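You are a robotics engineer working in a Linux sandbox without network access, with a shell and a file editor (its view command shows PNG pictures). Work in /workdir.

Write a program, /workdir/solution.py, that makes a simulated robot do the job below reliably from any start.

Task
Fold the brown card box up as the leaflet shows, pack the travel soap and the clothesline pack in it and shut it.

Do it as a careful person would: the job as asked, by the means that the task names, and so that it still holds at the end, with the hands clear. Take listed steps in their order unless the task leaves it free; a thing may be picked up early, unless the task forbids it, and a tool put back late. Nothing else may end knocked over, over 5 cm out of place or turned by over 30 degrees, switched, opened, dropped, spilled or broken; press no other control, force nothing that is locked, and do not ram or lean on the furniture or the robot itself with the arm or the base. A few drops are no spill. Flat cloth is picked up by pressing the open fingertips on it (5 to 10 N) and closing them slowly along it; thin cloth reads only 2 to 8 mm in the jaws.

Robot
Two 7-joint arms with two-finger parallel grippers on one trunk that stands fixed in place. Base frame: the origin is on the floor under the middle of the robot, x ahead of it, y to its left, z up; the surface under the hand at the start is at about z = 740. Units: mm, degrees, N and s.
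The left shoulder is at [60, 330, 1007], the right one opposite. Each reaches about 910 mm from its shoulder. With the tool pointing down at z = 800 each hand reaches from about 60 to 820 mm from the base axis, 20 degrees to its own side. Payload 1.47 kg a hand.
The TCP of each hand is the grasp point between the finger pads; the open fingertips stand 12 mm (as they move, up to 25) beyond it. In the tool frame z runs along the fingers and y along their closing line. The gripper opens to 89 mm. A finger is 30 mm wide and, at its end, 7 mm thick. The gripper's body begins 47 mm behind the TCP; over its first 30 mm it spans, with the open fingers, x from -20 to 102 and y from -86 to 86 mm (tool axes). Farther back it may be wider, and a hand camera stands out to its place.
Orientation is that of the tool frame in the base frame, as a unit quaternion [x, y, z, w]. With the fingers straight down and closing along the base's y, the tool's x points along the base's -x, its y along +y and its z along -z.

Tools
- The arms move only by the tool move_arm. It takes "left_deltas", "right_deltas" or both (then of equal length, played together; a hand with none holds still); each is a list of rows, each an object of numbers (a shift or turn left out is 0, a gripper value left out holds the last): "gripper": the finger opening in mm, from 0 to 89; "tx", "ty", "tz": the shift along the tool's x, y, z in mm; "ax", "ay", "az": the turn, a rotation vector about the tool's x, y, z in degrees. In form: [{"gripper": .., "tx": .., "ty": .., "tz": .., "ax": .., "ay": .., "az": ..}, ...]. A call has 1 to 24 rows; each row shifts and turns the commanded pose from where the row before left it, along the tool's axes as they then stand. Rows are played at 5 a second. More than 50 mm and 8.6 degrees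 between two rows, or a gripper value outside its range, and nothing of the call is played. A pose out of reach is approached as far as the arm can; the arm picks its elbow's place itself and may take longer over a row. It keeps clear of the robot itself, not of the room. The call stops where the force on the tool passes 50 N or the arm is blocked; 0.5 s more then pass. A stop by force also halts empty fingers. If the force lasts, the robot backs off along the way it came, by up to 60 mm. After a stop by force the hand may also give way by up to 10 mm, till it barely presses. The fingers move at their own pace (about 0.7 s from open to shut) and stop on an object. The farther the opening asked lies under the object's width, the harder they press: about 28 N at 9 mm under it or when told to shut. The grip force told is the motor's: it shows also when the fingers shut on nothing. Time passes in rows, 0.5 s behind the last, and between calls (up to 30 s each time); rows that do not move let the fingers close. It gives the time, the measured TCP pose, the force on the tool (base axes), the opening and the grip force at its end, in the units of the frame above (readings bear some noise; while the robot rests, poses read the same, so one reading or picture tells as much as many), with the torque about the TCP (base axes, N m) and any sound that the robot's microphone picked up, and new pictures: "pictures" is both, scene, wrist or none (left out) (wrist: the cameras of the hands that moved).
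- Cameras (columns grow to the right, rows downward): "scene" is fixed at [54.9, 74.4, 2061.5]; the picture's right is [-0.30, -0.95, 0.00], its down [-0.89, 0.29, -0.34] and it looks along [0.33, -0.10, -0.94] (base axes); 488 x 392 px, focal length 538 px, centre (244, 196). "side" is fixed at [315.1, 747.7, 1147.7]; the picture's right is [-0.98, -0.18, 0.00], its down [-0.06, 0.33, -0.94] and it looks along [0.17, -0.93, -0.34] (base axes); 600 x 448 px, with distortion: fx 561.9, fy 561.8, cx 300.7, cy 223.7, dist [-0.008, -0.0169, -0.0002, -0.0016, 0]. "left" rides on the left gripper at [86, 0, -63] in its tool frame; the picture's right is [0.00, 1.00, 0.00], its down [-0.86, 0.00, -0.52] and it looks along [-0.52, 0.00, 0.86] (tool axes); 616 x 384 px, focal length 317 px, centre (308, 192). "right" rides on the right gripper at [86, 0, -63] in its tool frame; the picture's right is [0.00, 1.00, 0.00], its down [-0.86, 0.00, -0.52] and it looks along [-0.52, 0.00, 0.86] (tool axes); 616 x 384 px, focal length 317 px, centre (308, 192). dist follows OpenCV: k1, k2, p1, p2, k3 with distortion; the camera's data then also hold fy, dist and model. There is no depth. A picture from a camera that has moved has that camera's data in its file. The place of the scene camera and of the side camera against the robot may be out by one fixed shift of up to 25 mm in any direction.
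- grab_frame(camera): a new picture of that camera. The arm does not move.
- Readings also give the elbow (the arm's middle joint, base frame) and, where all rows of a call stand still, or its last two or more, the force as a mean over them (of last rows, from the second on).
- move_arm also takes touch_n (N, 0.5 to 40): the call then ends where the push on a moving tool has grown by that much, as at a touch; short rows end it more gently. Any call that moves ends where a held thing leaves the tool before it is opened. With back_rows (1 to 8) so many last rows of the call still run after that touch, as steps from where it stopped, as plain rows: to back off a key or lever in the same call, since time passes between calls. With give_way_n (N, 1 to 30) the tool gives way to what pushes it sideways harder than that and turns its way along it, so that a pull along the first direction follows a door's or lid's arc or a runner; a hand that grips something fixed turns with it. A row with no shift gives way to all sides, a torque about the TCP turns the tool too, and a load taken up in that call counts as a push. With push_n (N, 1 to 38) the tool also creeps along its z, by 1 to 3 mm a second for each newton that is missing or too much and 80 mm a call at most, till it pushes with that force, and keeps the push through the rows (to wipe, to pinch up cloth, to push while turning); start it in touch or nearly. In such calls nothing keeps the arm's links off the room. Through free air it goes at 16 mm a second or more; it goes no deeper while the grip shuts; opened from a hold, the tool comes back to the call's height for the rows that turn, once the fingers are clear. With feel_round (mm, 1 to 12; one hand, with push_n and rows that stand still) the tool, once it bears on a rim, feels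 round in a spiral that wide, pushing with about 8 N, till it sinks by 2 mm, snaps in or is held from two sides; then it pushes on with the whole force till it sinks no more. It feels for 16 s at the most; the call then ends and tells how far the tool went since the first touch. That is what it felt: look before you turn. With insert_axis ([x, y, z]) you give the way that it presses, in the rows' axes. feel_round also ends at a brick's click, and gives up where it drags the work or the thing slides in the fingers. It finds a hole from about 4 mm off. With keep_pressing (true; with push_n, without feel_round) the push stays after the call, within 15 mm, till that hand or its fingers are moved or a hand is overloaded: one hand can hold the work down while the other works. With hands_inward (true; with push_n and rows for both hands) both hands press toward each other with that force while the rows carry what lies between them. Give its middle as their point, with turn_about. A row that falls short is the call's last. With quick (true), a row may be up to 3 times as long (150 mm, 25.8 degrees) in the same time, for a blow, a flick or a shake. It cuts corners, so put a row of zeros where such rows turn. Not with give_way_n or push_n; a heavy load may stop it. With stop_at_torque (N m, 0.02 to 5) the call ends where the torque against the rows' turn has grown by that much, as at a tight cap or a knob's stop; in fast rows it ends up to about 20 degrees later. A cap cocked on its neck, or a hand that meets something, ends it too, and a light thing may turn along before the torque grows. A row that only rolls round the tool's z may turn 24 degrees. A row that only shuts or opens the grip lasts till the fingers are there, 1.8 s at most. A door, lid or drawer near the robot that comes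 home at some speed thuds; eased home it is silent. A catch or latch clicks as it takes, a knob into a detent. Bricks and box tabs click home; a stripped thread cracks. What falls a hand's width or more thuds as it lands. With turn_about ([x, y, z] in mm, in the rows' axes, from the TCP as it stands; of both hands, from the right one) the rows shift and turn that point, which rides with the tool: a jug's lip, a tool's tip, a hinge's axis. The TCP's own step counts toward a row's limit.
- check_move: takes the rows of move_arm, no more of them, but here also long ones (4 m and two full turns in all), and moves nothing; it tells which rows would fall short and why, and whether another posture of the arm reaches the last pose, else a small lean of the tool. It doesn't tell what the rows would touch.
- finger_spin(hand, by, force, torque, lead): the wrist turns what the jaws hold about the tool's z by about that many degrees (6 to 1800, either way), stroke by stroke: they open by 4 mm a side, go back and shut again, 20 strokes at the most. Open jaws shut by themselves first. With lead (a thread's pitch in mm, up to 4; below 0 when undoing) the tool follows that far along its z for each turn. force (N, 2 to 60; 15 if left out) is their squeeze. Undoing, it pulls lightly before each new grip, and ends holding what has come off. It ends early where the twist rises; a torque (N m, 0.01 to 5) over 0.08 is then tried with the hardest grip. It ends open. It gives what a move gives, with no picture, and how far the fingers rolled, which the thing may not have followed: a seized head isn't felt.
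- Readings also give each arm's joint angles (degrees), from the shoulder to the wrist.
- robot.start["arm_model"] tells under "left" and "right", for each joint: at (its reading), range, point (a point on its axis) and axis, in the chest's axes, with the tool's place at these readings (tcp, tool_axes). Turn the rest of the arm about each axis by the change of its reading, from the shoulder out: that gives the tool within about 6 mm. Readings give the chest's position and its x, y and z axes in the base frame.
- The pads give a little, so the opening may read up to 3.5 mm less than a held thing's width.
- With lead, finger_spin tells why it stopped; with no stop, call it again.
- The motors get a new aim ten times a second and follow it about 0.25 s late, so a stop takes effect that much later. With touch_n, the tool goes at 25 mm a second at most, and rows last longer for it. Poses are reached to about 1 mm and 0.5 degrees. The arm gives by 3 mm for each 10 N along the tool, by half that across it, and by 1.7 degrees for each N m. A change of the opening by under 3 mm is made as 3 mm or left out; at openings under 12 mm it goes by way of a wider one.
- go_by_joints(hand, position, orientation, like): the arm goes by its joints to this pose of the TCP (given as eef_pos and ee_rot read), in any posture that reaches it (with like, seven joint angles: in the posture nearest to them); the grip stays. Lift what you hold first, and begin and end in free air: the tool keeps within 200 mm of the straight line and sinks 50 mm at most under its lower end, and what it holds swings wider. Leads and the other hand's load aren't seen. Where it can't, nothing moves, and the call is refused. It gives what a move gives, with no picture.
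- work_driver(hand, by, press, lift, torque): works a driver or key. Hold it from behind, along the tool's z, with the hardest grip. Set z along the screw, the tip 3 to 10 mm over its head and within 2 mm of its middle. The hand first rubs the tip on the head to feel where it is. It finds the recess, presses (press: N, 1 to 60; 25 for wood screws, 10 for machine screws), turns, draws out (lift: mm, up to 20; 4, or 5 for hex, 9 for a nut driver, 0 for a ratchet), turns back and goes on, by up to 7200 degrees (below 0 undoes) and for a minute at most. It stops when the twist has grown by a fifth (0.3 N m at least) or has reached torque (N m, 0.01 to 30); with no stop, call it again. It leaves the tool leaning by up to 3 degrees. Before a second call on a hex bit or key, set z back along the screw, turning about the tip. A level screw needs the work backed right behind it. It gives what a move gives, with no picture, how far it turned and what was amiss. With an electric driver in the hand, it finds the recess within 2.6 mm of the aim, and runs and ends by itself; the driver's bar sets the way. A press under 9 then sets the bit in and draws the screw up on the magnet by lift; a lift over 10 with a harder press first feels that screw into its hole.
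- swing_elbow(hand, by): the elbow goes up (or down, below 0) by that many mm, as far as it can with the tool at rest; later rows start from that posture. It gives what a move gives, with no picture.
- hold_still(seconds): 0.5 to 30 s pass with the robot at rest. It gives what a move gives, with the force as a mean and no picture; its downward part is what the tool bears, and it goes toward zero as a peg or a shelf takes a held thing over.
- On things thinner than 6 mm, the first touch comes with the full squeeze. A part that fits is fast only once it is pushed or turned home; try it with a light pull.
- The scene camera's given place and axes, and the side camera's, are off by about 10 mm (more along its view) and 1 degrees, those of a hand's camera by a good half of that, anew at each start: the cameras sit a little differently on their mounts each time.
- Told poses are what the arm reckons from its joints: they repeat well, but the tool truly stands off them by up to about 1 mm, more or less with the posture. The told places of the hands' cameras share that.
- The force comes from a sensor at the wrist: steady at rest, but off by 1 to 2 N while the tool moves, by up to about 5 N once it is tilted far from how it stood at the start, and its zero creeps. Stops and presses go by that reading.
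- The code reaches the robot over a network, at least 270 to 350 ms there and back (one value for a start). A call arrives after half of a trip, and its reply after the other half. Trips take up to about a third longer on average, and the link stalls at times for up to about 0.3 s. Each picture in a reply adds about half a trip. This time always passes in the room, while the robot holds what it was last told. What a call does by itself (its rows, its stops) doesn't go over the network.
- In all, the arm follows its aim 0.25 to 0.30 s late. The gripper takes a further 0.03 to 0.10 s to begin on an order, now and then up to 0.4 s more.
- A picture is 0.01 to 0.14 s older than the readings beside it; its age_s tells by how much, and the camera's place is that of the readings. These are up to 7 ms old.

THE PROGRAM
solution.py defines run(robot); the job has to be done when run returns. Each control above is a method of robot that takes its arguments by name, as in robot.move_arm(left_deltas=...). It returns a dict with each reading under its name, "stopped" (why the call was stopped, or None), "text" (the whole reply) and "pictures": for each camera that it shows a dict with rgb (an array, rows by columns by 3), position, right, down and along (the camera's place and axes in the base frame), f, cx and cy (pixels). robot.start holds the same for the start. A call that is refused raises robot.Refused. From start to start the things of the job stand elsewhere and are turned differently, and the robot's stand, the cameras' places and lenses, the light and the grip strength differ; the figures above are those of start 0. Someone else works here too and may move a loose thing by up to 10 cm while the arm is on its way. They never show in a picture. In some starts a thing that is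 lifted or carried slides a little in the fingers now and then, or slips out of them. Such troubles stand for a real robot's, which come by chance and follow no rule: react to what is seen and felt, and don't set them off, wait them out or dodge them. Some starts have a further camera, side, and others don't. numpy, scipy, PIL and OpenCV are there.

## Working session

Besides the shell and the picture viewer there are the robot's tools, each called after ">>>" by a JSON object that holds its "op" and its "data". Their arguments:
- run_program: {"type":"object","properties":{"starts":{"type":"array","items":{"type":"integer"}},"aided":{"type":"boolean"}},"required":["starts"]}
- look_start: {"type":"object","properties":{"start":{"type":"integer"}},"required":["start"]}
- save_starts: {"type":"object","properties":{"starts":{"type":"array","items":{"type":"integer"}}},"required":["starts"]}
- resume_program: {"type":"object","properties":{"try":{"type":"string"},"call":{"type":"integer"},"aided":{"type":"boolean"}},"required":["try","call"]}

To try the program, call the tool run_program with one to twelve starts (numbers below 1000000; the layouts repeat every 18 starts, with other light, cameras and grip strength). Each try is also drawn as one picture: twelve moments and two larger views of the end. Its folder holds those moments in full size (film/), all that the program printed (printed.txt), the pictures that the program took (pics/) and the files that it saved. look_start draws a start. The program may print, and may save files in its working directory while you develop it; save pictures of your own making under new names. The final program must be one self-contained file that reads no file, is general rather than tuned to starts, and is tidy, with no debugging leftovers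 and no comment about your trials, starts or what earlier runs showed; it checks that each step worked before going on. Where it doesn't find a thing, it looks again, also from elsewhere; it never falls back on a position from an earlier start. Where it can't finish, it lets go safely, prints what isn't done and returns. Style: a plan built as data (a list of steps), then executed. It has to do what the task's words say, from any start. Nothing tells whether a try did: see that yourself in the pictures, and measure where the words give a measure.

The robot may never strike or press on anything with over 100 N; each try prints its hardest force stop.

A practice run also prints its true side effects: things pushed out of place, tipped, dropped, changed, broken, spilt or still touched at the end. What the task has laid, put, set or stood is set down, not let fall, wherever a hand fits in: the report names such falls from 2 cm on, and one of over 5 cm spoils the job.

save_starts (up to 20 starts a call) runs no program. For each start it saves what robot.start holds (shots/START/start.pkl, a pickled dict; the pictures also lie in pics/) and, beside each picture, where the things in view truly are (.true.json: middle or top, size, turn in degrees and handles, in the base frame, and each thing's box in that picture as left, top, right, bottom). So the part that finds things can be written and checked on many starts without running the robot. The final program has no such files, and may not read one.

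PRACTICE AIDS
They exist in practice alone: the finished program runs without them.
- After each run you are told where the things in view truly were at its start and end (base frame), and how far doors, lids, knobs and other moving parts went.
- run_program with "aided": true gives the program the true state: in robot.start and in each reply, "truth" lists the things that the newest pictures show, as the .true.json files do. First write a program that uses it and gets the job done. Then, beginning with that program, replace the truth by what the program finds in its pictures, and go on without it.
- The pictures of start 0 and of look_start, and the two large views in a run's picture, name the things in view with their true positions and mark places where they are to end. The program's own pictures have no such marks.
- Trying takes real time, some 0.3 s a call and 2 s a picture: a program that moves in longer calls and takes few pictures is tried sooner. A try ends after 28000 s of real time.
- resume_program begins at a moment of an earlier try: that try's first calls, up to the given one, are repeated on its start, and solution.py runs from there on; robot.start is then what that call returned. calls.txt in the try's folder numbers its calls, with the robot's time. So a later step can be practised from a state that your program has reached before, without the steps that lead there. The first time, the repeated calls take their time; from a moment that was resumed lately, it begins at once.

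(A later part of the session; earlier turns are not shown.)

```bash
cd /workdir && cat runs/032_start5/log.txt; echo; sed -n '/shut the lid/,$p' runs/032_start5/trace.txt | cut -c1-260 | head -80
```

```text
## find the card, the goods and the free table | call 0 t 0 |  box 388,-125,-169
## slide the card into reach of both hands | call 6 t 9 |  box 388,-125,-169
## hold the floor down with the left hand | call 24 t 48 |  box 440,-148,-178
## fold the right side up | call 35 t 74 |  box 441,-149,-178
## fold the left side up | call 58 t 138 | R=87 rb=-13 rf=-13 box 441,-148,-178
## fold the left back ear in | call 81 t 203 | R=87 L=88 rb=-13 lb=-13 rf=-13 lf=-13 box 441,-148,-178
## fold the right back ear in | call 93 t 236 | R=87 L=88 rb=-12 lb=86 rf=-13 lf=-13 box 441,-148,-178
## hold the floor down with the right hand | call 105 t 268 | R=87 L=88 rb=88 lb=86 rf=-13 lf=-13 box 442,-148,-178
## fold the left front ear in | call 118 t 294 | R=87 L=88 rb=88 lb=86 rf=-13 lf=-13 box 442,-148,-178
## fold the right front ear in | call 130 t 328 | R=87 L=88 rb=88 lb=86 rf=-12 lf=84 box 442,-148,-178
## roll the front wall over the ears | call 142 t 362 | R=88 L=88 rb=88 lb=86 rf=85 lf=84 box 442,-148,-178
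   >> 165 stopped in row 2 (left hand): the held thing left the tool; the commanded pose is now the measured one
   >> 167 stopped in row 1 (left hand): the held thing left the tool; the commanded pose is now the measured one
## press the inner wall's tabs home | call 176 t 423 | R=90 L=90 rb=88 lb=86 rf=90 lf=90 F=90 T=78 I=102 box 442,-147,-178
   >> 180 heard: click, click
## fold the back wall up | call 195 t 450 | R=90 L=90 rb=88 lb=86 rf=90 lf=90 F=90 T=92 I=87 box 442,-147,-178
## hold the lid down with the left hand | call 223 t 536 | R=90 L=90 rb=88 lb=86 rf=90 lf=90 F=90 T=91 I=88 B=4 D=-2 box 461,-21,-180
## fold the lid's right wing | call 235 t 558 | R=90 L=90 rb=88 lb=86 rf~90 lf~90 F~90 T=91 I=88 B=3 box 461,-22,-180 tilt 3
   >> 236 stops so far: 1
   >> 236 stopped in row 7 (left hand): the arm was blocked; the commanded pose is now the measured one
fold the lid's right wing: the left arm fell short: stopped in row 7 (left hand): the arm was blocked; the commanded pose is now the measured one
   >> 237 stops so far: 1
   >> 239 stops so far: 1
   >> 240 stops so far: 1
   >> 241 stops so far: 1
   >> 242 stops so far: 1
   >> 243 stops so far: 1
   >> 244 stops so far: 1
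   >> 245 stops so far: 1
   >> 246 stops so far: 1
   >> 247 stops so far: 1
   >> 248 stops so far: 1
   >> 249 stops so far: 1
   >> 250 stops so far: 1
   >> 251 stops so far: 1
   >> 252 stops so far: 1
   >> 253 stops so far: 1
   >> 254 stops so far: 1
   >> 255 stops so far: 1
   >> 256 stops so far: 1
   >> 257 stops so far: 1
   >> 258 stops so far: 1
   >> 259 stops so far: 1
   >> 260 stops so far: 1
   >> 261 stops so far: 1
   >> 262 stops so far: 1
   >> 263 stops so far: 1
   >> 264 stops so far: 1
## fold the lid's left wing | call 265 t 617 | R=90 L=90 rb=88 lb=86 rf~90 lf~90 F~90 T=91 I=88 B=3 rw=96 box 461,-21,-180 tilt 3
   >> 266 stops so far: 1
   >> 267 stops so far: 1
   >> 268 stops so far: 1
   >> 269 stops so far: 1
   >> 270 stops so far: 1
   >> 271 stops so far: 1
   >> 272 stops so far: 1
   >> 273 stops so far: 1
   >> 274 stops so far: 1
   >> 275 stops so far: 1
   >> 276 stops so far: 1
   >> 277 stops so far: 1
   >> 278 stops so far: 1
   >> 279 stops so far: 1
   >> 280 stops so far: 1
   >> 281 stops so far: 1
   >> 282 stops so far: 1
   >> 283 stops so far: 1
   >> 284 stops so far: 1
   >> 285 stops so far: 1
   >> 286 stops so far: 1
## fold the lid's flap | call 287 t 666 | R=90 L=90 rb=87 lb=86 rf~90 lf~90 F~90 T=91 I=88 B=3 rw=95 lw=94 box 461,-21,-180 tilt 3
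   >> 288 stops so far: 1
   >> 289 stops so far: 1
   >> 290 stops so far: 1
   >> 291 stops so far: 1
   >> 292 stops so far: 1
   >> 293 stops so far: 1
   >> 294 stops so far: 1
   >> 295 stops so far: 1
   >> 296 stops so far: 1
   >> 297 stops so far: 1
   >> 298 stops so far: 1
   >> 299 stops so far: 1
   >> 300 stops so far: 1
   >> 301 stops so far: 1
   >> 302 stops so far: 1
   >> 303 stops so far: 1
   >> 304 stops so far: 1
   >> 305 stops so far: 1
## raise the back wall and the lid | call 306 t 704 | R=90 L=90 rb=87 lb=86 rf~90 lf~90 F~90 T=91 I=88 B=3 rw=95 lw=94 fl=61 box 461,-21,-180 tilt 3
   >> 307 stops so far: 1
   >> 308 stops so far: 1
   >> 309 stops so far: 1
   >> 310 stops so far: 1
   >> 311 stops so far: 1
   >> 313 stops so far: 1
   >> 314 stops so far: 1
   >> 315 stops so far: 1
   >> 316 stops so far: 1
   >> 317 stops so far: 1
   >> 318 stops so far: 1
   >> 319 stops so far: 1
   >> 320 stops so far: 1
   >> 321 stops so far: 1
   >> 322 stops so far: 1
   >> 323 stops so far: 1
   >> 324 stops so far: 1
   >> 325 stops so far: 1
   >> 327 stops so far: 1
   >> 328 stops so far: 1
## pack the clothesline pack | call 328 t 762 | R=90 L=90 rb=88 lb=86 rf=90 lf=90 F=90 T=90 I=89 B~27 D~6 rw=95 lw=94 fl=61 box 461,-21,180
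   >> 329 stops so far: 1
   >> 330 stops so far: 1
   >> 332 stops so far: 1
   >> 334 stops so far: 1
   >> 335 stops so far: 1
   >> 336 stops so far: 1
   >> 337 stops so far: 1
   >> 338 stops so far: 1
   >> 340 stops so far: 1
   >> 341 stops so far: 1
   >> 342 stops so far: 1
   >> 342 stopped in row 4 (left hand): the force on the tool changed by as much as was asked; the commanded pose now lies on the row's line, as far along as the tool got
   >> 343 stops so far: 1
   >> 344 stops so far: 1
   >> 345 stops so far: 1
   >> 346 stops so far: 1
## pack the travel soap | call 347 t 796 | R=90 L=90 rb=88 lb=86 rf~90 lf~90 F=90 T=90 I=89 B=27 rw=95 lw=94 fl=61 box 461,-21,180
   >> 348 stops so far: 1
   >> 350 stops so far: 1
   >> 352 stops so far: 1
   >> 353 stops so far: 1
   >> 354 stops so far: 1
   >> 355 stops so far: 1
   >> 356 stops so far: 1
   >> 358 stops so far: 1
   >> 359 stops so far: 1
   >> 360 stops so far: 1
   >> 360 stopped in row 4 (left hand): the force on the tool changed by as much as was asked; the commanded pose now lies on the row's line, as far along as the tool got
   >> 361 stops so far: 1
   >> 362 stops so far: 1
   >> 363 stops so far: 1
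   >> 364 stops so far: 1
## shut the lid | call 365 t 830 | R=90 L=90 rb=88 lb=86 rf=90 lf=90 F=90 T=90 I=89 B~27 rw=95 lw=94 fl=61 box 461,-21,180
   >> 366 stops so far: 1
   >> 367 stops so far: 1
   >> 368 stops so far: 1
   >> 370 stops so far: 1
   >> 371 stops so far: 1
   >> 372 stops so far: 1
   >> 373 stops so far: 1
   >> 374 stops so far: 1
   >> 375 stops so far: 1
   >> 376 stops so far: 1
   >> 377 stops so far: 1
   >> 378 stops so far: 1
   >> 379 stops so far: 1
   >> 380 stops so far: 1
   >> 381 stops so far: 1
   >> 382 stops so far: 1
   >> 383 stops so far: 1
   >> 384 stops so far: 1
   >> 385 stops so far: 1
   >> 386 stops so far: 1
   >> 387 stops so far: 1
   >> 388 stops so far: 1
   >> 389 stops so far: 1
   >> 390 stops so far: 1
   >> 391 stops so far: 1
   >> 391 stopped in row 9 (left hand): the force on the tool changed by as much as was asked; the commanded pose now lies on the row's line, as far along as the tool got
   >> 392 stops so far: 1
   >> 393 stops so far: 1
   >> 394 stops so far: 1
shut the lid: the flap has not entered the box
   >> 395 stops so far: 1
   >> 396 stops so far: 1
   >> 397 stops so far: 1
   >> 398 stops so far: 1
   >> 399 stops so far: 1
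   >> 400 stops so far: 1
   >> 402 stops so far: 1
   >> 403 stops so far: 1
   >> 404 stops so far: 1
   >> 405 stops so far: 1
   >> 406 stops so far: 1
   >> 407 stops so far: 1
   >> 408 stops so far: 1
   >> 409 stops so far: 1
   >> 410 stops so far: 1
   >> 411 stops so far: 1
   >> 412 stops so far: 1
   >> 413 stops so far: 1
   >> 414 stops so far: 1
   >> 415 stops so far: 1
   >> 416 stops so far: 1
   >> 417 stops so far: 1
   >> 418 stops so far: 1
   >> 419 stops so far: 1
   >> 420 stops so far: 1
   >> 421 stops so far: 1
   >> 422 stops so far: 1
   >> 423 stops so far: 1
   >> 423 stopped in row 9 (left hand): the force on the tool changed by as much as was asked (hand on the other arm); the commanded pose now lies on the row's line, as far along as the tool got
   >> 424 stops so far: 1
   >> 425 stops so far: 1
   >> 426 stops so far: 1
shut the lid: the flap has not entered the box
   >> 427 stops so far: 1
   >> 428 stops so far: 1
   >> 429 stops so far: 1
   >> 430 stops so far: 1
   >> 431 stops so far: 1
   >> 432 stops so far: 1
   >> 434 stops so far: 1
   >> 435 stops so far: 1
   >> 436 stops so far: 1
   >> 437 stops so far: 1
   >> 438 stops so far: 1
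   >> 439 stops so far: 1
   >> 440 stops so far: 1
   >> 441 stops so far: 1
   >> 442 stops so far: 1
   >> 443 stops so far: 1
   >> 444 stops so far: 1
   >> 445 stops so far: 1
   >> 446 stops so far: 1
   >> 447 stops so far: 1
   >> 448 stops so far: 1
   >> 449 stops so far: 1
   >> 450 stops so far: 1
   >> 451 stops so far: 1
   >> 452 stops so far: 1
   >> 453 stops so far: 1
   >> 454 stops so far: 1
   >> 455 stops so far: 1
   >> 456 stops so far: 1
   >> 457 stops so far: 1
   >> 458 stops so far: 1
   >> 459 stops so far: 1
   >> 460 stops so far: 1
   >> 461 stops so far: 1
   >> 462 stops so far: 1
   >> 464 stops so far: 1
   >> 465 stops so far: 1
The box is folded, packed and shut.
## end | call 465 real 1768 | R=90 L=90 rb~90 lb~90 rf=90 lf=90 F=90 T=90 I=89 B~88 D=94 rw=95 lw=94 fl=86 box 461,-15,180

# ## shut the lid | call 365 t 830 | R=90 L=90 rb=88 lb=86 rf=90 lf=90 F=90 T=90 I=89 B~27 rw=95 lw=94 fl=61 box 461,-21,180
366 move  r [  0.3 330.  240.3] d[-0.3  0.  -0.3] F[-0.1  0.4  0.5] w88.9 q4=129 q7=80 R=90 L=90 rb=88 lb=86 rf=90 lf=90 F=90 T=90 I=89 B~27 rw=95 lw~94 fl=61 box 461,-21,180
#    >> 366 stops so far: 1
367 move  l [ -1.1 -21.6 220.2] d[ 0.2 -0.1 -0.2] F[-0.4  0.2  0.8] w88.9 q4=106 q7=124 R=90 L=90 rb~88 lb=86 rf=90 lf=90 F=90 T=90 I=89 B~27 rw=95 lw=94 fl=61 box 461,-21,180
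#    >> 367 stops so far: 1
368 move  l [  0.2 -29.2 219.6] d[-0.2 -0.8  0.4] F[-0.1  0.3  0.8] w88.9 q4=107 q7=124 R=90 L=90 rb=88 lb~86 rf=90 lf=90 F=90 T=90 I=89 B~27 rw=95 lw=94 fl=61 box 461,-21,180
#    >> 368 stops so far: 1
369 grab ['camera'] R=90 L=90 rb=88 lb~86 rf=90 lf=90 F=90 T=90 I=89 B~27 rw=95 lw=94 fl=61 box 461,-21,180
370 move  l [  -0.6 -110.3  110.5] d[ 0.6  0.3 -0.5] F[-0.4  0.3  1. ] w50.0 q4=137 q7=62 R=90 L=90 rb~88 lb~86 rf=90 lf=90 F=90 T=90 I=89 B~27 rw=95 lw=94 fl=61 box 461,-21,180
#    >> 370 stops so far: 1
371 move ['touch_n'] l [  -0.5 -109.8   50.2] d[ 0.5 -0.2 -0.2] F[ 0.3 -0.5  0. ] w50.0 q4=136 q7=49 R=90 L=90 rb~88 lb~86 rf=90 lf=90 F=90 T=90 I=89 B~27 rw=95 lw=94 fl=61 box 461,-21,180
#    >> 371 stops so far: 1
372 move  l [ -0.5 -88.8  50.3] d[ 0.5 -0.2 -0.3] F[ 0.4 -0.8  0. ] w50.0 q4=135 q7=51 R=90 L=90 rb=88 lb=86 rf=90 lf=90 F=90 T=90 I=89 B~27 rw~95 lw~94 fl=61 box 461,-21,180
#    >> 372 stops so far: 1
373 move  r [  0.5 370.  149.9] d[-0.5 -0.   0.1] F[-0.1 -0.   0. ] w0.0 q4=114 q7=-55 R=90 L=90 rb=88 lb=86 rf=90 lf=90 F=90 T=90 I=89 B~27 rw~95 lw~94 fl=61 box 461,-21,180
#    >> 373 stops so far: 1
374 move ['touch_n'] r [  0.6 370.   44.3] d[-0.6 -0.   0.7] F[ 0.1  0.3 -0.1] w0.0 q4=113 q7=-62 R=90 L=90 rb~88 lb~86 rf=90 lf=90 F=90 T=90 I=89 B~27 rw=95 lw=94 fl=61 box 461,-21,180
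#    >> 374 stops so far: 1
375 move  r [  0.2 172.6 158.7] d[  -0.2 -176.2  -14.9] F[ 0.2  0.5 -0.3] w0.0 q4=136 q7=-46 R=90 L=90 rb~88 lb~86 rf=90 lf=90 F=90 T=90 I=89 B~27 D=3 rw=95 lw=94 fl=61 box 461,-21,180
#    >> 375 stops so far: 1
376 move  r [ -0.7  -3.6 143.1] d[0.7 0.1 0.7] F[0.9 0.8 0.7] w0.0 q4=130 q7=3 R=90 L=90 rb~88 lb~86 rf=90 lf=90 F=90 T=90 I=89 B=90 D=48 rw=95 lw=94 fl=61 box 462,-20,-180
#    >> 376 stops so far: 1
377 move  r [-0.3 75.1 96.7] d[ 0.3 -0.6  0.6] F[-0.2  0.4  1.5] w70.6 q4=137 q7=-15 R~90 L~90 rb=90 lb=90 rf=90 lf=90 F=90 T=90 I=89 B=90 D=54 rw=95 lw=94 fl=61 box 462,-21,-180
#    >> 377 stops so far: 1
378 move  r [-0.4 73.9 91.3] d[0.4 0.1 0.2] F[0.1 0.6 1.9] w70.6 q4=137 q7=-13 R~90 L~90 rb=90 lb=90 rf=90 lf=90 F=90 T=90 I=89 B=90 D=59 rw=95 lw=94 fl=61 box 462,-20,-180
#    >> 378 stops so far: 1
379 move  r [-0.7 71.9 85.1] d[0.7 0.1 1.1] F[0.2 0.5 1.5] w70.6 q4=137 q7=-13 R~90 L~90 rb=90 lb=90 rf=90 lf=90 F=90 T=90 I=89 B=90 D=65 rw=95 lw=94 fl=61 box 462,-20,-180
#    >> 379 stops so far: 1
380 move  r [-0.8 70.6 82.7] d[ 0.8 -0.4  0.4] F[-0.5  1.3  1.6] w70.6 q4=137 q7=-13 R~90 L~90 rb=90 lb=90 rf=90 lf=90 F=90 T=90 I=89 B=90 D=68 rw=95 lw=94 fl=61 box 462,-20,-180
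#    >> 380 stops so far: 1
381 move  r [ 0.3 67.2 82.5] d[-0.3 -0.3  1. ] F[0.3 0.9 0.9] w70.6 q4=137 q7=-15 R~90 L~90 rb=90 lb=90 rf=90 lf=90 F=90 T=90 I=89 B=90 D=68 rw=95 lw=94 fl=61 box 462,-20,-180
#    >> 381 stops so far: 1
382 move  l [  -0.5 -118.6   67.3] d[ 0.5  0.6 -0.3] F[-0.1 -0.5  0. ] w50.0 q4=134 q7=90 R~90 L~90 rb=90 lb=90 rf=90 lf=90 F=90 T=90 I=89 B=90 D=68 rw=95 lw=94 fl=61 box 462,-20,-180
#    >> 382 stops so far: 1
383 move  l [ -0.5 -72.9  66.4] d[0.5 0.9 0.6] F[ 0.  -1.9 -1.6] w50.0 q4=130 q7=94 R~90 L~90 rb=90 lb=90 rf=90 lf=90 F=90 T=90 I=89 B=88 D=67 rw=95 lw=94 fl=99 box 462,-20,-180
#    >> 383 stops so far: 1
384 move  r [-1.  65.3 82.9] d[ 1.  -0.6 -0.8] F[0.1 1.1 2.9] w70.9 q4=136 q7=-8 R~90 L~90 rb=90 lb=90 rf=90 lf=90 F=90 T=90 I=89 B=89 D=71 rw=95 lw=94 fl=105 box 462,-20,-180
#    >> 384 stops so far: 1
385 move  r [-0.8 62.8 81.5] d[ 0.8 -0.1 -1. ] F[0.6 1.7 4. ] w70.9 q4=136 q7=0 R~90 L~90 rb=90 lb=90 rf=90 lf=90 F=90 T=90 I=89 B=90 D=74 rw=95 lw=94 fl=106 box 462,-20,-180
#    >> 385 stops so far: 1
386 move  r [-0.8 61.9 79.9] d[ 0.8 -0.7 -0.7] F[1.  1.6 3.9] w71.3 q4=136 q7=6 R~90 L~90 rb=90 lb=90 rf=90 lf=90 F=90 T=90 I=89 B=88 D=79 rw=95 lw=94 fl=102 box 462,-20,-180
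#    >> 386 stops so far: 1
387 move  l [  -0.1 -110.9  110.7] d[ 0.1  0.9 -0.7] F[ 0.3 -0.3 -0.1] w50.0 q4=133 q7=100 R=90 L=90 rb=90 lb=90 rf~90 lf~90 F=90 T=90 I=89 B=88 D=80 rw=95 lw=94 fl=95 box 462,-20,-180
#    >> 387 stops so far: 1
388 move  r [-0.3 59.6 76. ] d[ 0.3 -0.8  0.8] F[0.4 1.1 1.9] w70.6 q4=134 q7=16 R=90 L=90 rb=90 lb=90 rf~90 lf~90 F=90 T=90 I=89 B=90 D=85 rw=95 lw=94 fl=94 box 462,-20,180
#    >> 388 stops so far: 1
389 move  r [-0.8 57.1 73.6] d[0.8 0.  1.2] F[-0.1  0.6  0.9] w70.6 q4=132 q7=24 R=90 L=90 rb=90 lb=90 rf~90 lf~90 F=90 T=90 I=89 B=90 D=90 rw=95 lw=94 fl=90 box 462,-20,-180
#    >> 389 stops so far: 1
390 move  l [ -0.4 -58.6 110.3] d[ 0.4  0.6 -0.3] F[ 0.3 -0.1 -0.1] w0.0 q4=119 q7=28 R=90 L=90 rb=90 lb=90 rf~90 lf~90 F=90 T=90 I=89 B=88 D=92 rw=95 lw=94 fl=88 box 462,-20,180
#    >> 390 stops so far: 1
391 move ['touch_n'] l [ -0.9 -58.7  81.7] d[  0.9   0.7 -20.9] F[-0.5 -1.4  0.9] w0.0 q4=121 q7=26 R~90 L~90 rb=90 lb=90 rf=90 lf=90 F=90 T=90 I=89 B=88 D=94 rw=95 lw=94 fl=86 box 462,-20,180
#    >> 391 stops so far: 1
#    >> 391 stopped in row 9 (left hand): the force on the tool changed by as much as was asked; the commanded pose now lies on the row's line, as far along as the tool got
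392 move  r [-0.9 64.9 77. ] d[ 0.9 -1.8  3.8] F[0.1 0.2 0.1] w69.8 q4=132 q7=23 R~90 L~90 rb=90 lb=90 rf=90 lf=90 F=90 T=90 I=89 B=88 D=94 rw=95 lw=94 fl=86 box 462,-20,180
#    >> 392 stops so far: 1
393 move  r [ -0.2  78.9 110.4] d[ 0.2 -1.8  4.4] F[0.4 0.1 0.1] w69.8 q4=132 q7=19 R~90 L~90 rb=90 lb=90 rf=90 lf=90 F=90 T=90 I=89 B=88 D=94 rw=95 lw=94 fl=86 box 462,-20,180
#    >> 393 stops so far: 1
394 move  l [ -0.  -57.8 107.1] d[-0.9 -0.9 -0.4] F[ 0.   0.  -0.1] w0.0 q4=119 q7=28 R~90 L~90 rb=90 lb=90 rf=90 lf=90 F=90 T=90 I=89 B=88 D=94 rw=95 lw=94 fl=86 box 462,-20,180
#    >> 394 stops so far: 1
# shut the lid: the flap has not entered the box
395 move  l [ -0.3 -56.8 149.3] d[ 0.3 -1.   0.7] F[-0.1 -0.2 -0.2] w0.0 q4=116 q7=30 R=90 L=90 rb=90 lb=90 rf~90 lf~90 F=90 T=90 I=89 B=88 D=94 rw=95 lw=94 fl=86 box 462,-20,180
#    >> 395 stops so far: 1
396 move  r [ -0.4  74.5 150.3] d[ 0.2 -0.4 -0.3] F[0.4 0.2 0. ] w69.8 q4=128 q7=18 R~90 L~90 rb=90 lb=90 rf=90 lf=90 F=90 T=90 I=89 B=88 D=94 rw=95 lw=94 fl=86 box 462,-20,180
#    >> 396 stops so far: 1
397 move  r [ -0.2  79.  219.8] d[-0.3  0.   0.2] F[0.4 0.1 0.2] w69.8 q4=124 q7=18 R=90 L=90 rb~90 lb~90 rf=90 lf=90 F=90 T=90 I=89 B=88 D=94 rw=95 lw=94 fl=86 box 462,-20,180
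#    >> 397 stops so far: 1
398 move  r [ -0.7 329.6 240.1] d[ 0.7  0.4 -0.1] F[ 0.3  0.  -0.1] w69.8 q4=128 q7=83 R=90 L=90 rb~90 lb~90 rf=90 lf=90 F=90 T=90 I=89 B=88 D=94 rw=95 lw=94 fl=86 box 462,-20,180
#    >> 398 stops so far: 1
399 move  l [  0.  -56.4 220. ] d[-0.3 -0.7  0. ] F[ 0.   0.  -0.2] w0.0 q4=111 q7=33 R=90 L=90 rb~90 lb~90 rf=90 lf=90 F=90 T=90 I=89 B=88 D=94 rw=95 lw=94 fl=86 box 462,-20,180
#    >> 399 stops so far: 1
400 move  l [  0.2 -29.7 219.9] d[-0.2 -0.3  0.1] F[ 0.  -0.2 -0.1] w88.6 q4=107 q7=122 R=90 L=90 rb~90 lb~90 rf=90 lf=90 F=90 T=90 I=89 B=88 D=94 rw=95 lw=94 fl=86 box 462,-20,180
#    >> 400 stops so far: 1
401 grab ['camera'] R=90 L=90 rb~90 lb~90 rf=90 lf=90 F=90 T=90 I=89 B=88 D=94 rw=95 lw=94 fl=86 box 462,-20,180
402 move  l [  -0.3 -110.8  110.5] d[ 0.3  0.8 -0.5] F[-0.3 -0.1  0.3] w49.7 q4=136 q7=62 R=90 L=90 rb~90 lb~90 rf=90 lf=90 F=90 T=90 I=89 B~88 D=94 rw=95 lw=94 fl=86 box 462,-20,180
#    >> 402 stops so far: 1
403 move ['touch_n'] l [  -0.5 -110.8   49.9] d[0.5 0.8 0.1] F[ 0.2 -0.3 -0.1] w49.7 q4=135 q7=48 R=90 L=90 rb~90 lb~90 rf=90 lf=90 F=90 T=90 I=89 B~88 D=94 rw=95 lw=94 fl=86 box 462,-20,180
#    >> 403 stops so far: 1
404 move  l [ -0.  -89.3  50.6] d[ 0.   0.3 -0.6] F[ 0.1 -0.2 -0.2] w49.7 q4=134 q7=50 R=90 L=90 rb~90 lb~90 rf=90 lf=90 F=90 T=90 I=89 B~88 D=94 rw=95 lw=94 fl=86 box 462,-20,180
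#    >> 404 stops so far: 1
405 move  r [ -0.3 370.5 150.1] d[ 0.3 -0.5 -0.1] F[ 0.1 -0.4  0.1] w0.0 q4=113 q7=-57 R=90 L=90 rb~90 lb~90 rf=90 lf=90 F=90 T=90 I=89 B~88 D=94 rw=95 lw=94 fl=86 box 462,-20,180
```

```bash
cd /workdir && cat runs/032_start15/log.txt | cut -c1-250; echo; cat runs/032_start9/log.txt | cut -c1-250
```

```text
## find the card, the goods and the free table | call 0 t 0 |  box 380,-285,-180
## slide the card into reach of both hands | call 6 t 10 |  box 380,-285,-180
## hold the floor down with the left hand | call 24 t 51 |  box 439,-295,-180
## fold the right side up | call 35 t 79 |  box 440,-297,-180
   >> 37 stops so far: 1
   >> 37 stopped in row 7 (left hand): the arm was blocked; the commanded pose is now the measured one
fold the right side up: the left arm fell short: stopped in row 7 (left hand): the arm was blocked; the commanded pose is now the measured one
   >> 38 stops so far: 1
   >> 40 stops so far: 1
   >> 41 stops so far: 1
   >> 42 stops so far: 2
   >> 42 stopped in row 7 (left hand): the arm was blocked; the commanded pose is now the measured one
fold the right side up: the left arm fell short: stopped in row 7 (left hand): the arm was blocked; the commanded pose is now the measured one
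   >> 43 stops so far: 2
   >> 45 stops so far: 2
   >> 46 stops so far: 2
   >> 47 stops so far: 2
   >> 48 stops so far: 2
   >> 49 stops so far: 2
   >> 50 stops so far: 2
   >> 51 stops so far: 2
   >> 52 stops so far: 2
   >> 53 stops so far: 2
   >> 54 stops so far: 2
   >> 55 stops so far: 2
   >> 56 stops so far: 2
   >> 57 stops so far: 2
   >> 58 stops so far: 2
   >> 59 stops so far: 2
   >> 60 stops so far: 2
   >> 61 stops so far: 2
   >> 62 stops so far: 2
   >> 63 stops so far: 2
   >> 64 stops so far: 2
   >> 65 stops so far: 2
   >> 66 stops so far: 2
   >> 67 stops so far: 2
   >> 68 stops so far: 2
## fold the left side up | call 69 t 165 | R=87 rb=-12 rf=-12 box 440,-297,-179
   >> 70 stops so far: 2
   >> 71 stops so far: 2
   >> 72 stops so far: 2
   >> 73 stops so far: 2
   >> 74 stops so far: 2
   >> 75 stops so far: 2
   >> 76 stops so far: 2
   >> 77 stops so far: 2
   >> 78 stops so far: 2
   >> 79 stops so far: 2
   >> 80 stops so far: 2
   >> 81 stops so far: 2
   >> 82 stops so far: 2
   >> 83 stops so far: 2
   >> 84 stops so far: 2
   >> 85 stops so far: 2
   >> 86 stops so far: 2
   >> 87 stops so far: 2
   >> 88 stops so far: 2
   >> 89 stops so far: 2
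   >> 90 stops so far: 2
   >> 91 stops so far: 2
## fold the left back ear in | call 92 t 233 | R=87 L=87 rb=-12 lb=-13 rf=-12 lf=-13 box 440,-297,-179
   >> 93 stops so far: 2
   >> 94 stops so far: 2
   >> 95 stops so far: 2
   >> 96 stops so far: 2
   >> 97 stops so far: 2
   >> 98 stops so far: 2
   >> 99 stops so far: 2
   >> 100 stops so far: 2
   >> 101 stops so far: 2
   >> 102 stops so far: 2
   >> 103 stops so far: 2
## fold the right back ear in | call 104 t 267 | R=87 L=87 rb=-12 lb=86 rf=-12 lf=-13 box 440,-297,-179
   >> 105 stops so far: 2
   >> 106 stops so far: 2
   >> 107 stops so far: 2
   >> 108 stops so far: 2
   >> 109 stops so far: 2
   >> 110 stops so far: 2
   >> 111 stops so far: 2
   >> 112 stops so far: 2
   >> 113 stops so far: 2
   >> 114 stops so far: 2
   >> 115 stops so far: 2
## hold the floor down with the right hand | call 116 t 301 | R=87 L=87 rb=86 lb=86 rf=-12 lf=-13 box 441,-297,-179
   >> 117 stops so far: 2
   >> 118 stops so far: 2
   >> 119 stops so far: 2
   >> 120 stops so far: 2
   >> 122 stops so far: 2
   >> 123 stops so far: 2
   >> 124 stops so far: 2
   >> 125 stops so far: 2
   >> 126 stops so far: 2
   >> 127 stops so far: 2
   >> 128 stops so far: 2
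## fold the left front ear in | call 129 t 328 | R=87 L=87 rb=86 lb=86 rf=-12 lf=-13 box 459,-318,-180
   >> 130 stops so far: 2
   >> 131 stops so far: 2
   >> 132 stops so far: 2
   >> 133 stops so far: 2
   >> 134 stops so far: 2
   >> 135 stops so far: 2
   >> 136 stops so far: 2
   >> 137 stops so far: 2
   >> 138 left hand out of reach, approached as far as the arm can: row 1 (row 1: the arm is stretched; short by 5.0 mm and 1.0 degrees)
   >> 138 stops so far: 2
   >> 139 left hand out of reach, approached as far as the arm can: row 2 (row 2: the arm is stretched; short by 17.0 mm and 0.0 degrees)
   >> 139 stops so far: 2
fold the left front ear in: the left arm fell short: out of reach
   >> 140 left hand out of reach, approached as far as the arm can: row 2 (row 2: the arm is stretched; short by 7.0 mm and 0.0 degrees)
   >> 140 stops so far: 2
backing off: the left arm fell short: out of reach
   >> 141 stops so far: 2
   >> 142 stops so far: 2
   >> 143 stops so far: 2
   >> 144 stops so far: 2
   >> 145 stops so far: 2
   >> 146 stops so far: 2
   >> 147 stops so far: 2
   >> 148 left hand out of reach, approached as far as the arm can: row 2 (row 2: the arm is stretched; short by 4.0 mm and 1.0 degrees)
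   >> 148 stops so far: 2
   >> 149 stops so far: 2
   >> 150 left hand out of reach, approached as far as the arm can: row 2 (row 2: the arm is stretched; short by 17.0 mm and 0.0 degrees)
   >> 150 stops so far: 2
fold the left front ear in: the left arm fell short: out of reach
   >> 151 left hand out of reach, approached as far as the arm can: row 3 (row 3: the arm is stretched; short by 8.0 mm and 0.0 degrees)
   >> 151 stops so far: 2
backing off: the left arm fell short: out of reach
   >> 152 stops so far: 2
   >> 153 stops so far: 2
   >> 154 stops so far: 2
   >> 155 stops so far: 2
   >> 156 stops so far: 2
   >> 157 stops so far: 2
   >> 158 stops so far: 2
   >> 159 left hand out of reach, approached as far as the arm can: row 2 (row 2: the arm is stretched; short by 4.0 mm and 1.0 degrees)
   >> 159 stops so far: 2
   >> 160 stops so far: 2
   >> 161 left hand out of reach, approached as far as the arm can: row 1 (row 1: the arm is stretched; short by 8.0 mm and 0.0 degrees)
   >> 161 stops so far: 2
fold the left front ear in: the left arm fell short: out of reach
   >> 162 left hand out of reach, approached as far as the arm can: row 4 (row 4: the arm is stretched; short by 8.0 mm and 0.0 degrees)
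   >> 162 stops so far: 2
backing off: the left arm fell short: out of reach
Not done: fold the left front ear in; fold the right front ear in; roll the front wall over the ears; press the inner wall's tabs home; fold the back wall up; hold the lid down with the left hand; fold the lid's right wing; fold the lid's left wing; 
## end | call 162 real 791 | R=87 L=82 rb=86 lb=86 rf=-12 lf=92 box 460,-318,-180

## find the card, the goods and the free table | call 0 t 0 |  box 603,-146,158
## slide the card into reach of both hands | call 6 t 9 |  box 603,-146,158
## hold the floor down with the left hand | call 32 t 67 |  box 555,-175,178
## fold the right side up | call 42 t 90 |  box 556,-176,178
## fold the left side up | call 65 t 155 | R=87 rb=-13 rf=-13 box 556,-176,178
## fold the left back ear in | call 87 t 217 | R=87 L=87 rb=-13 lb=-13 rf=-13 lf=-13 box 555,-176,178
## fold the right back ear in | call 99 t 252 | R=87 L=87 rb=-13 lb=84 rf=-13 lf=-13 box 556,-176,178
## hold the floor down with the right hand | call 111 t 287 | R=88 L=87 rb=86 lb=84 rf=-13 lf=-13 box 556,-176,178
## fold the left front ear in | call 123 t 310 | R=88 L=87 rb=86 lb=84 rf=-13 lf=-13 box 557,-176,178
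## fold the right front ear in | call 135 t 345 | R=88 L=88 rb=86 lb=84 rf=-13 lf=87 box 557,-176,178
## roll the front wall over the ears | call 147 t 379 | R=86 L=88 rb=86 lb=84 rf=86 lf=87 box 557,-176,178
   >> 177 stopped in row 1 (left hand): the held thing left the tool; the commanded pose is now the measured one
   >> 178 heard: click, click
   >> 178 stopped in row 1 (left hand): the held thing left the tool; the commanded pose is now the measured one
## press the inner wall's tabs home | call 183 t 444 | R=90 L=90 rb=86 lb=84 rf=90 lf=90 F=90 T=81 I=98 box 557,-175,178
## fold the back wall up | call 202 t 472 | R=90 L=90 rb=86 lb=84 rf=90 lf=90 F=90 T=91 I=88 box 557,-175,178
## hold the lid down with the left hand | call 230 t 554 | R=90 L=90 rb=87 lb=86 rf=90 lf=90 F=90 T=90 I=89 B=3 D=-2 box 548,-33,-180
## fold the lid's right wing | call 241 t 575 | R=90 L=90 rb=86 lb=86 rf~90 lf~90 F=90 T=90 I=89 B=3 box 549,-34,-180 tilt 3
   >> 242 stops so far: 1
   >> 242 stopped in row 7 (left hand): the arm was blocked; the commanded pose is now the measured one
fold the lid's right wing: the left arm fell short: stopped in row 7 (left hand): the arm was blocked; the commanded pose is now the measured one
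   >> 243 stops so far: 1
   >> 245 stops so far: 1
   >> 246 stops so far: 2
   >> 246 stopped in row 7 (left hand): the arm was blocked; the commanded pose is now the measured one
fold the lid's right wing: the left arm fell short: stopped in row 7 (left hand): the arm was blocked; the commanded pose is now the measured one
   >> 247 stops so far: 2
   >> 249 stops so far: 2
   >> 250 stops so far: 3
   >> 250 stopped in row 7 (left hand): the arm was blocked; the commanded pose is now the measured one
fold the lid's right wing: the left arm fell short: stopped in row 7 (left hand): the arm was blocked; the commanded pose is now the measured one
   >> 251 stops so far: 3
   >> 252 stops so far: 3
Not done: fold the lid's right wing; fold the lid's left wing; fold the lid's flap; raise the back wall and the lid; pack the clothesline pack; pack the travel soap; shut the lid
## end | call 252 real 1107 | R=90 L=90 rb=86 lb=86 rf~90 lf~90 F~90 T=90 I=89 B=2 box 568,-54,-179
```

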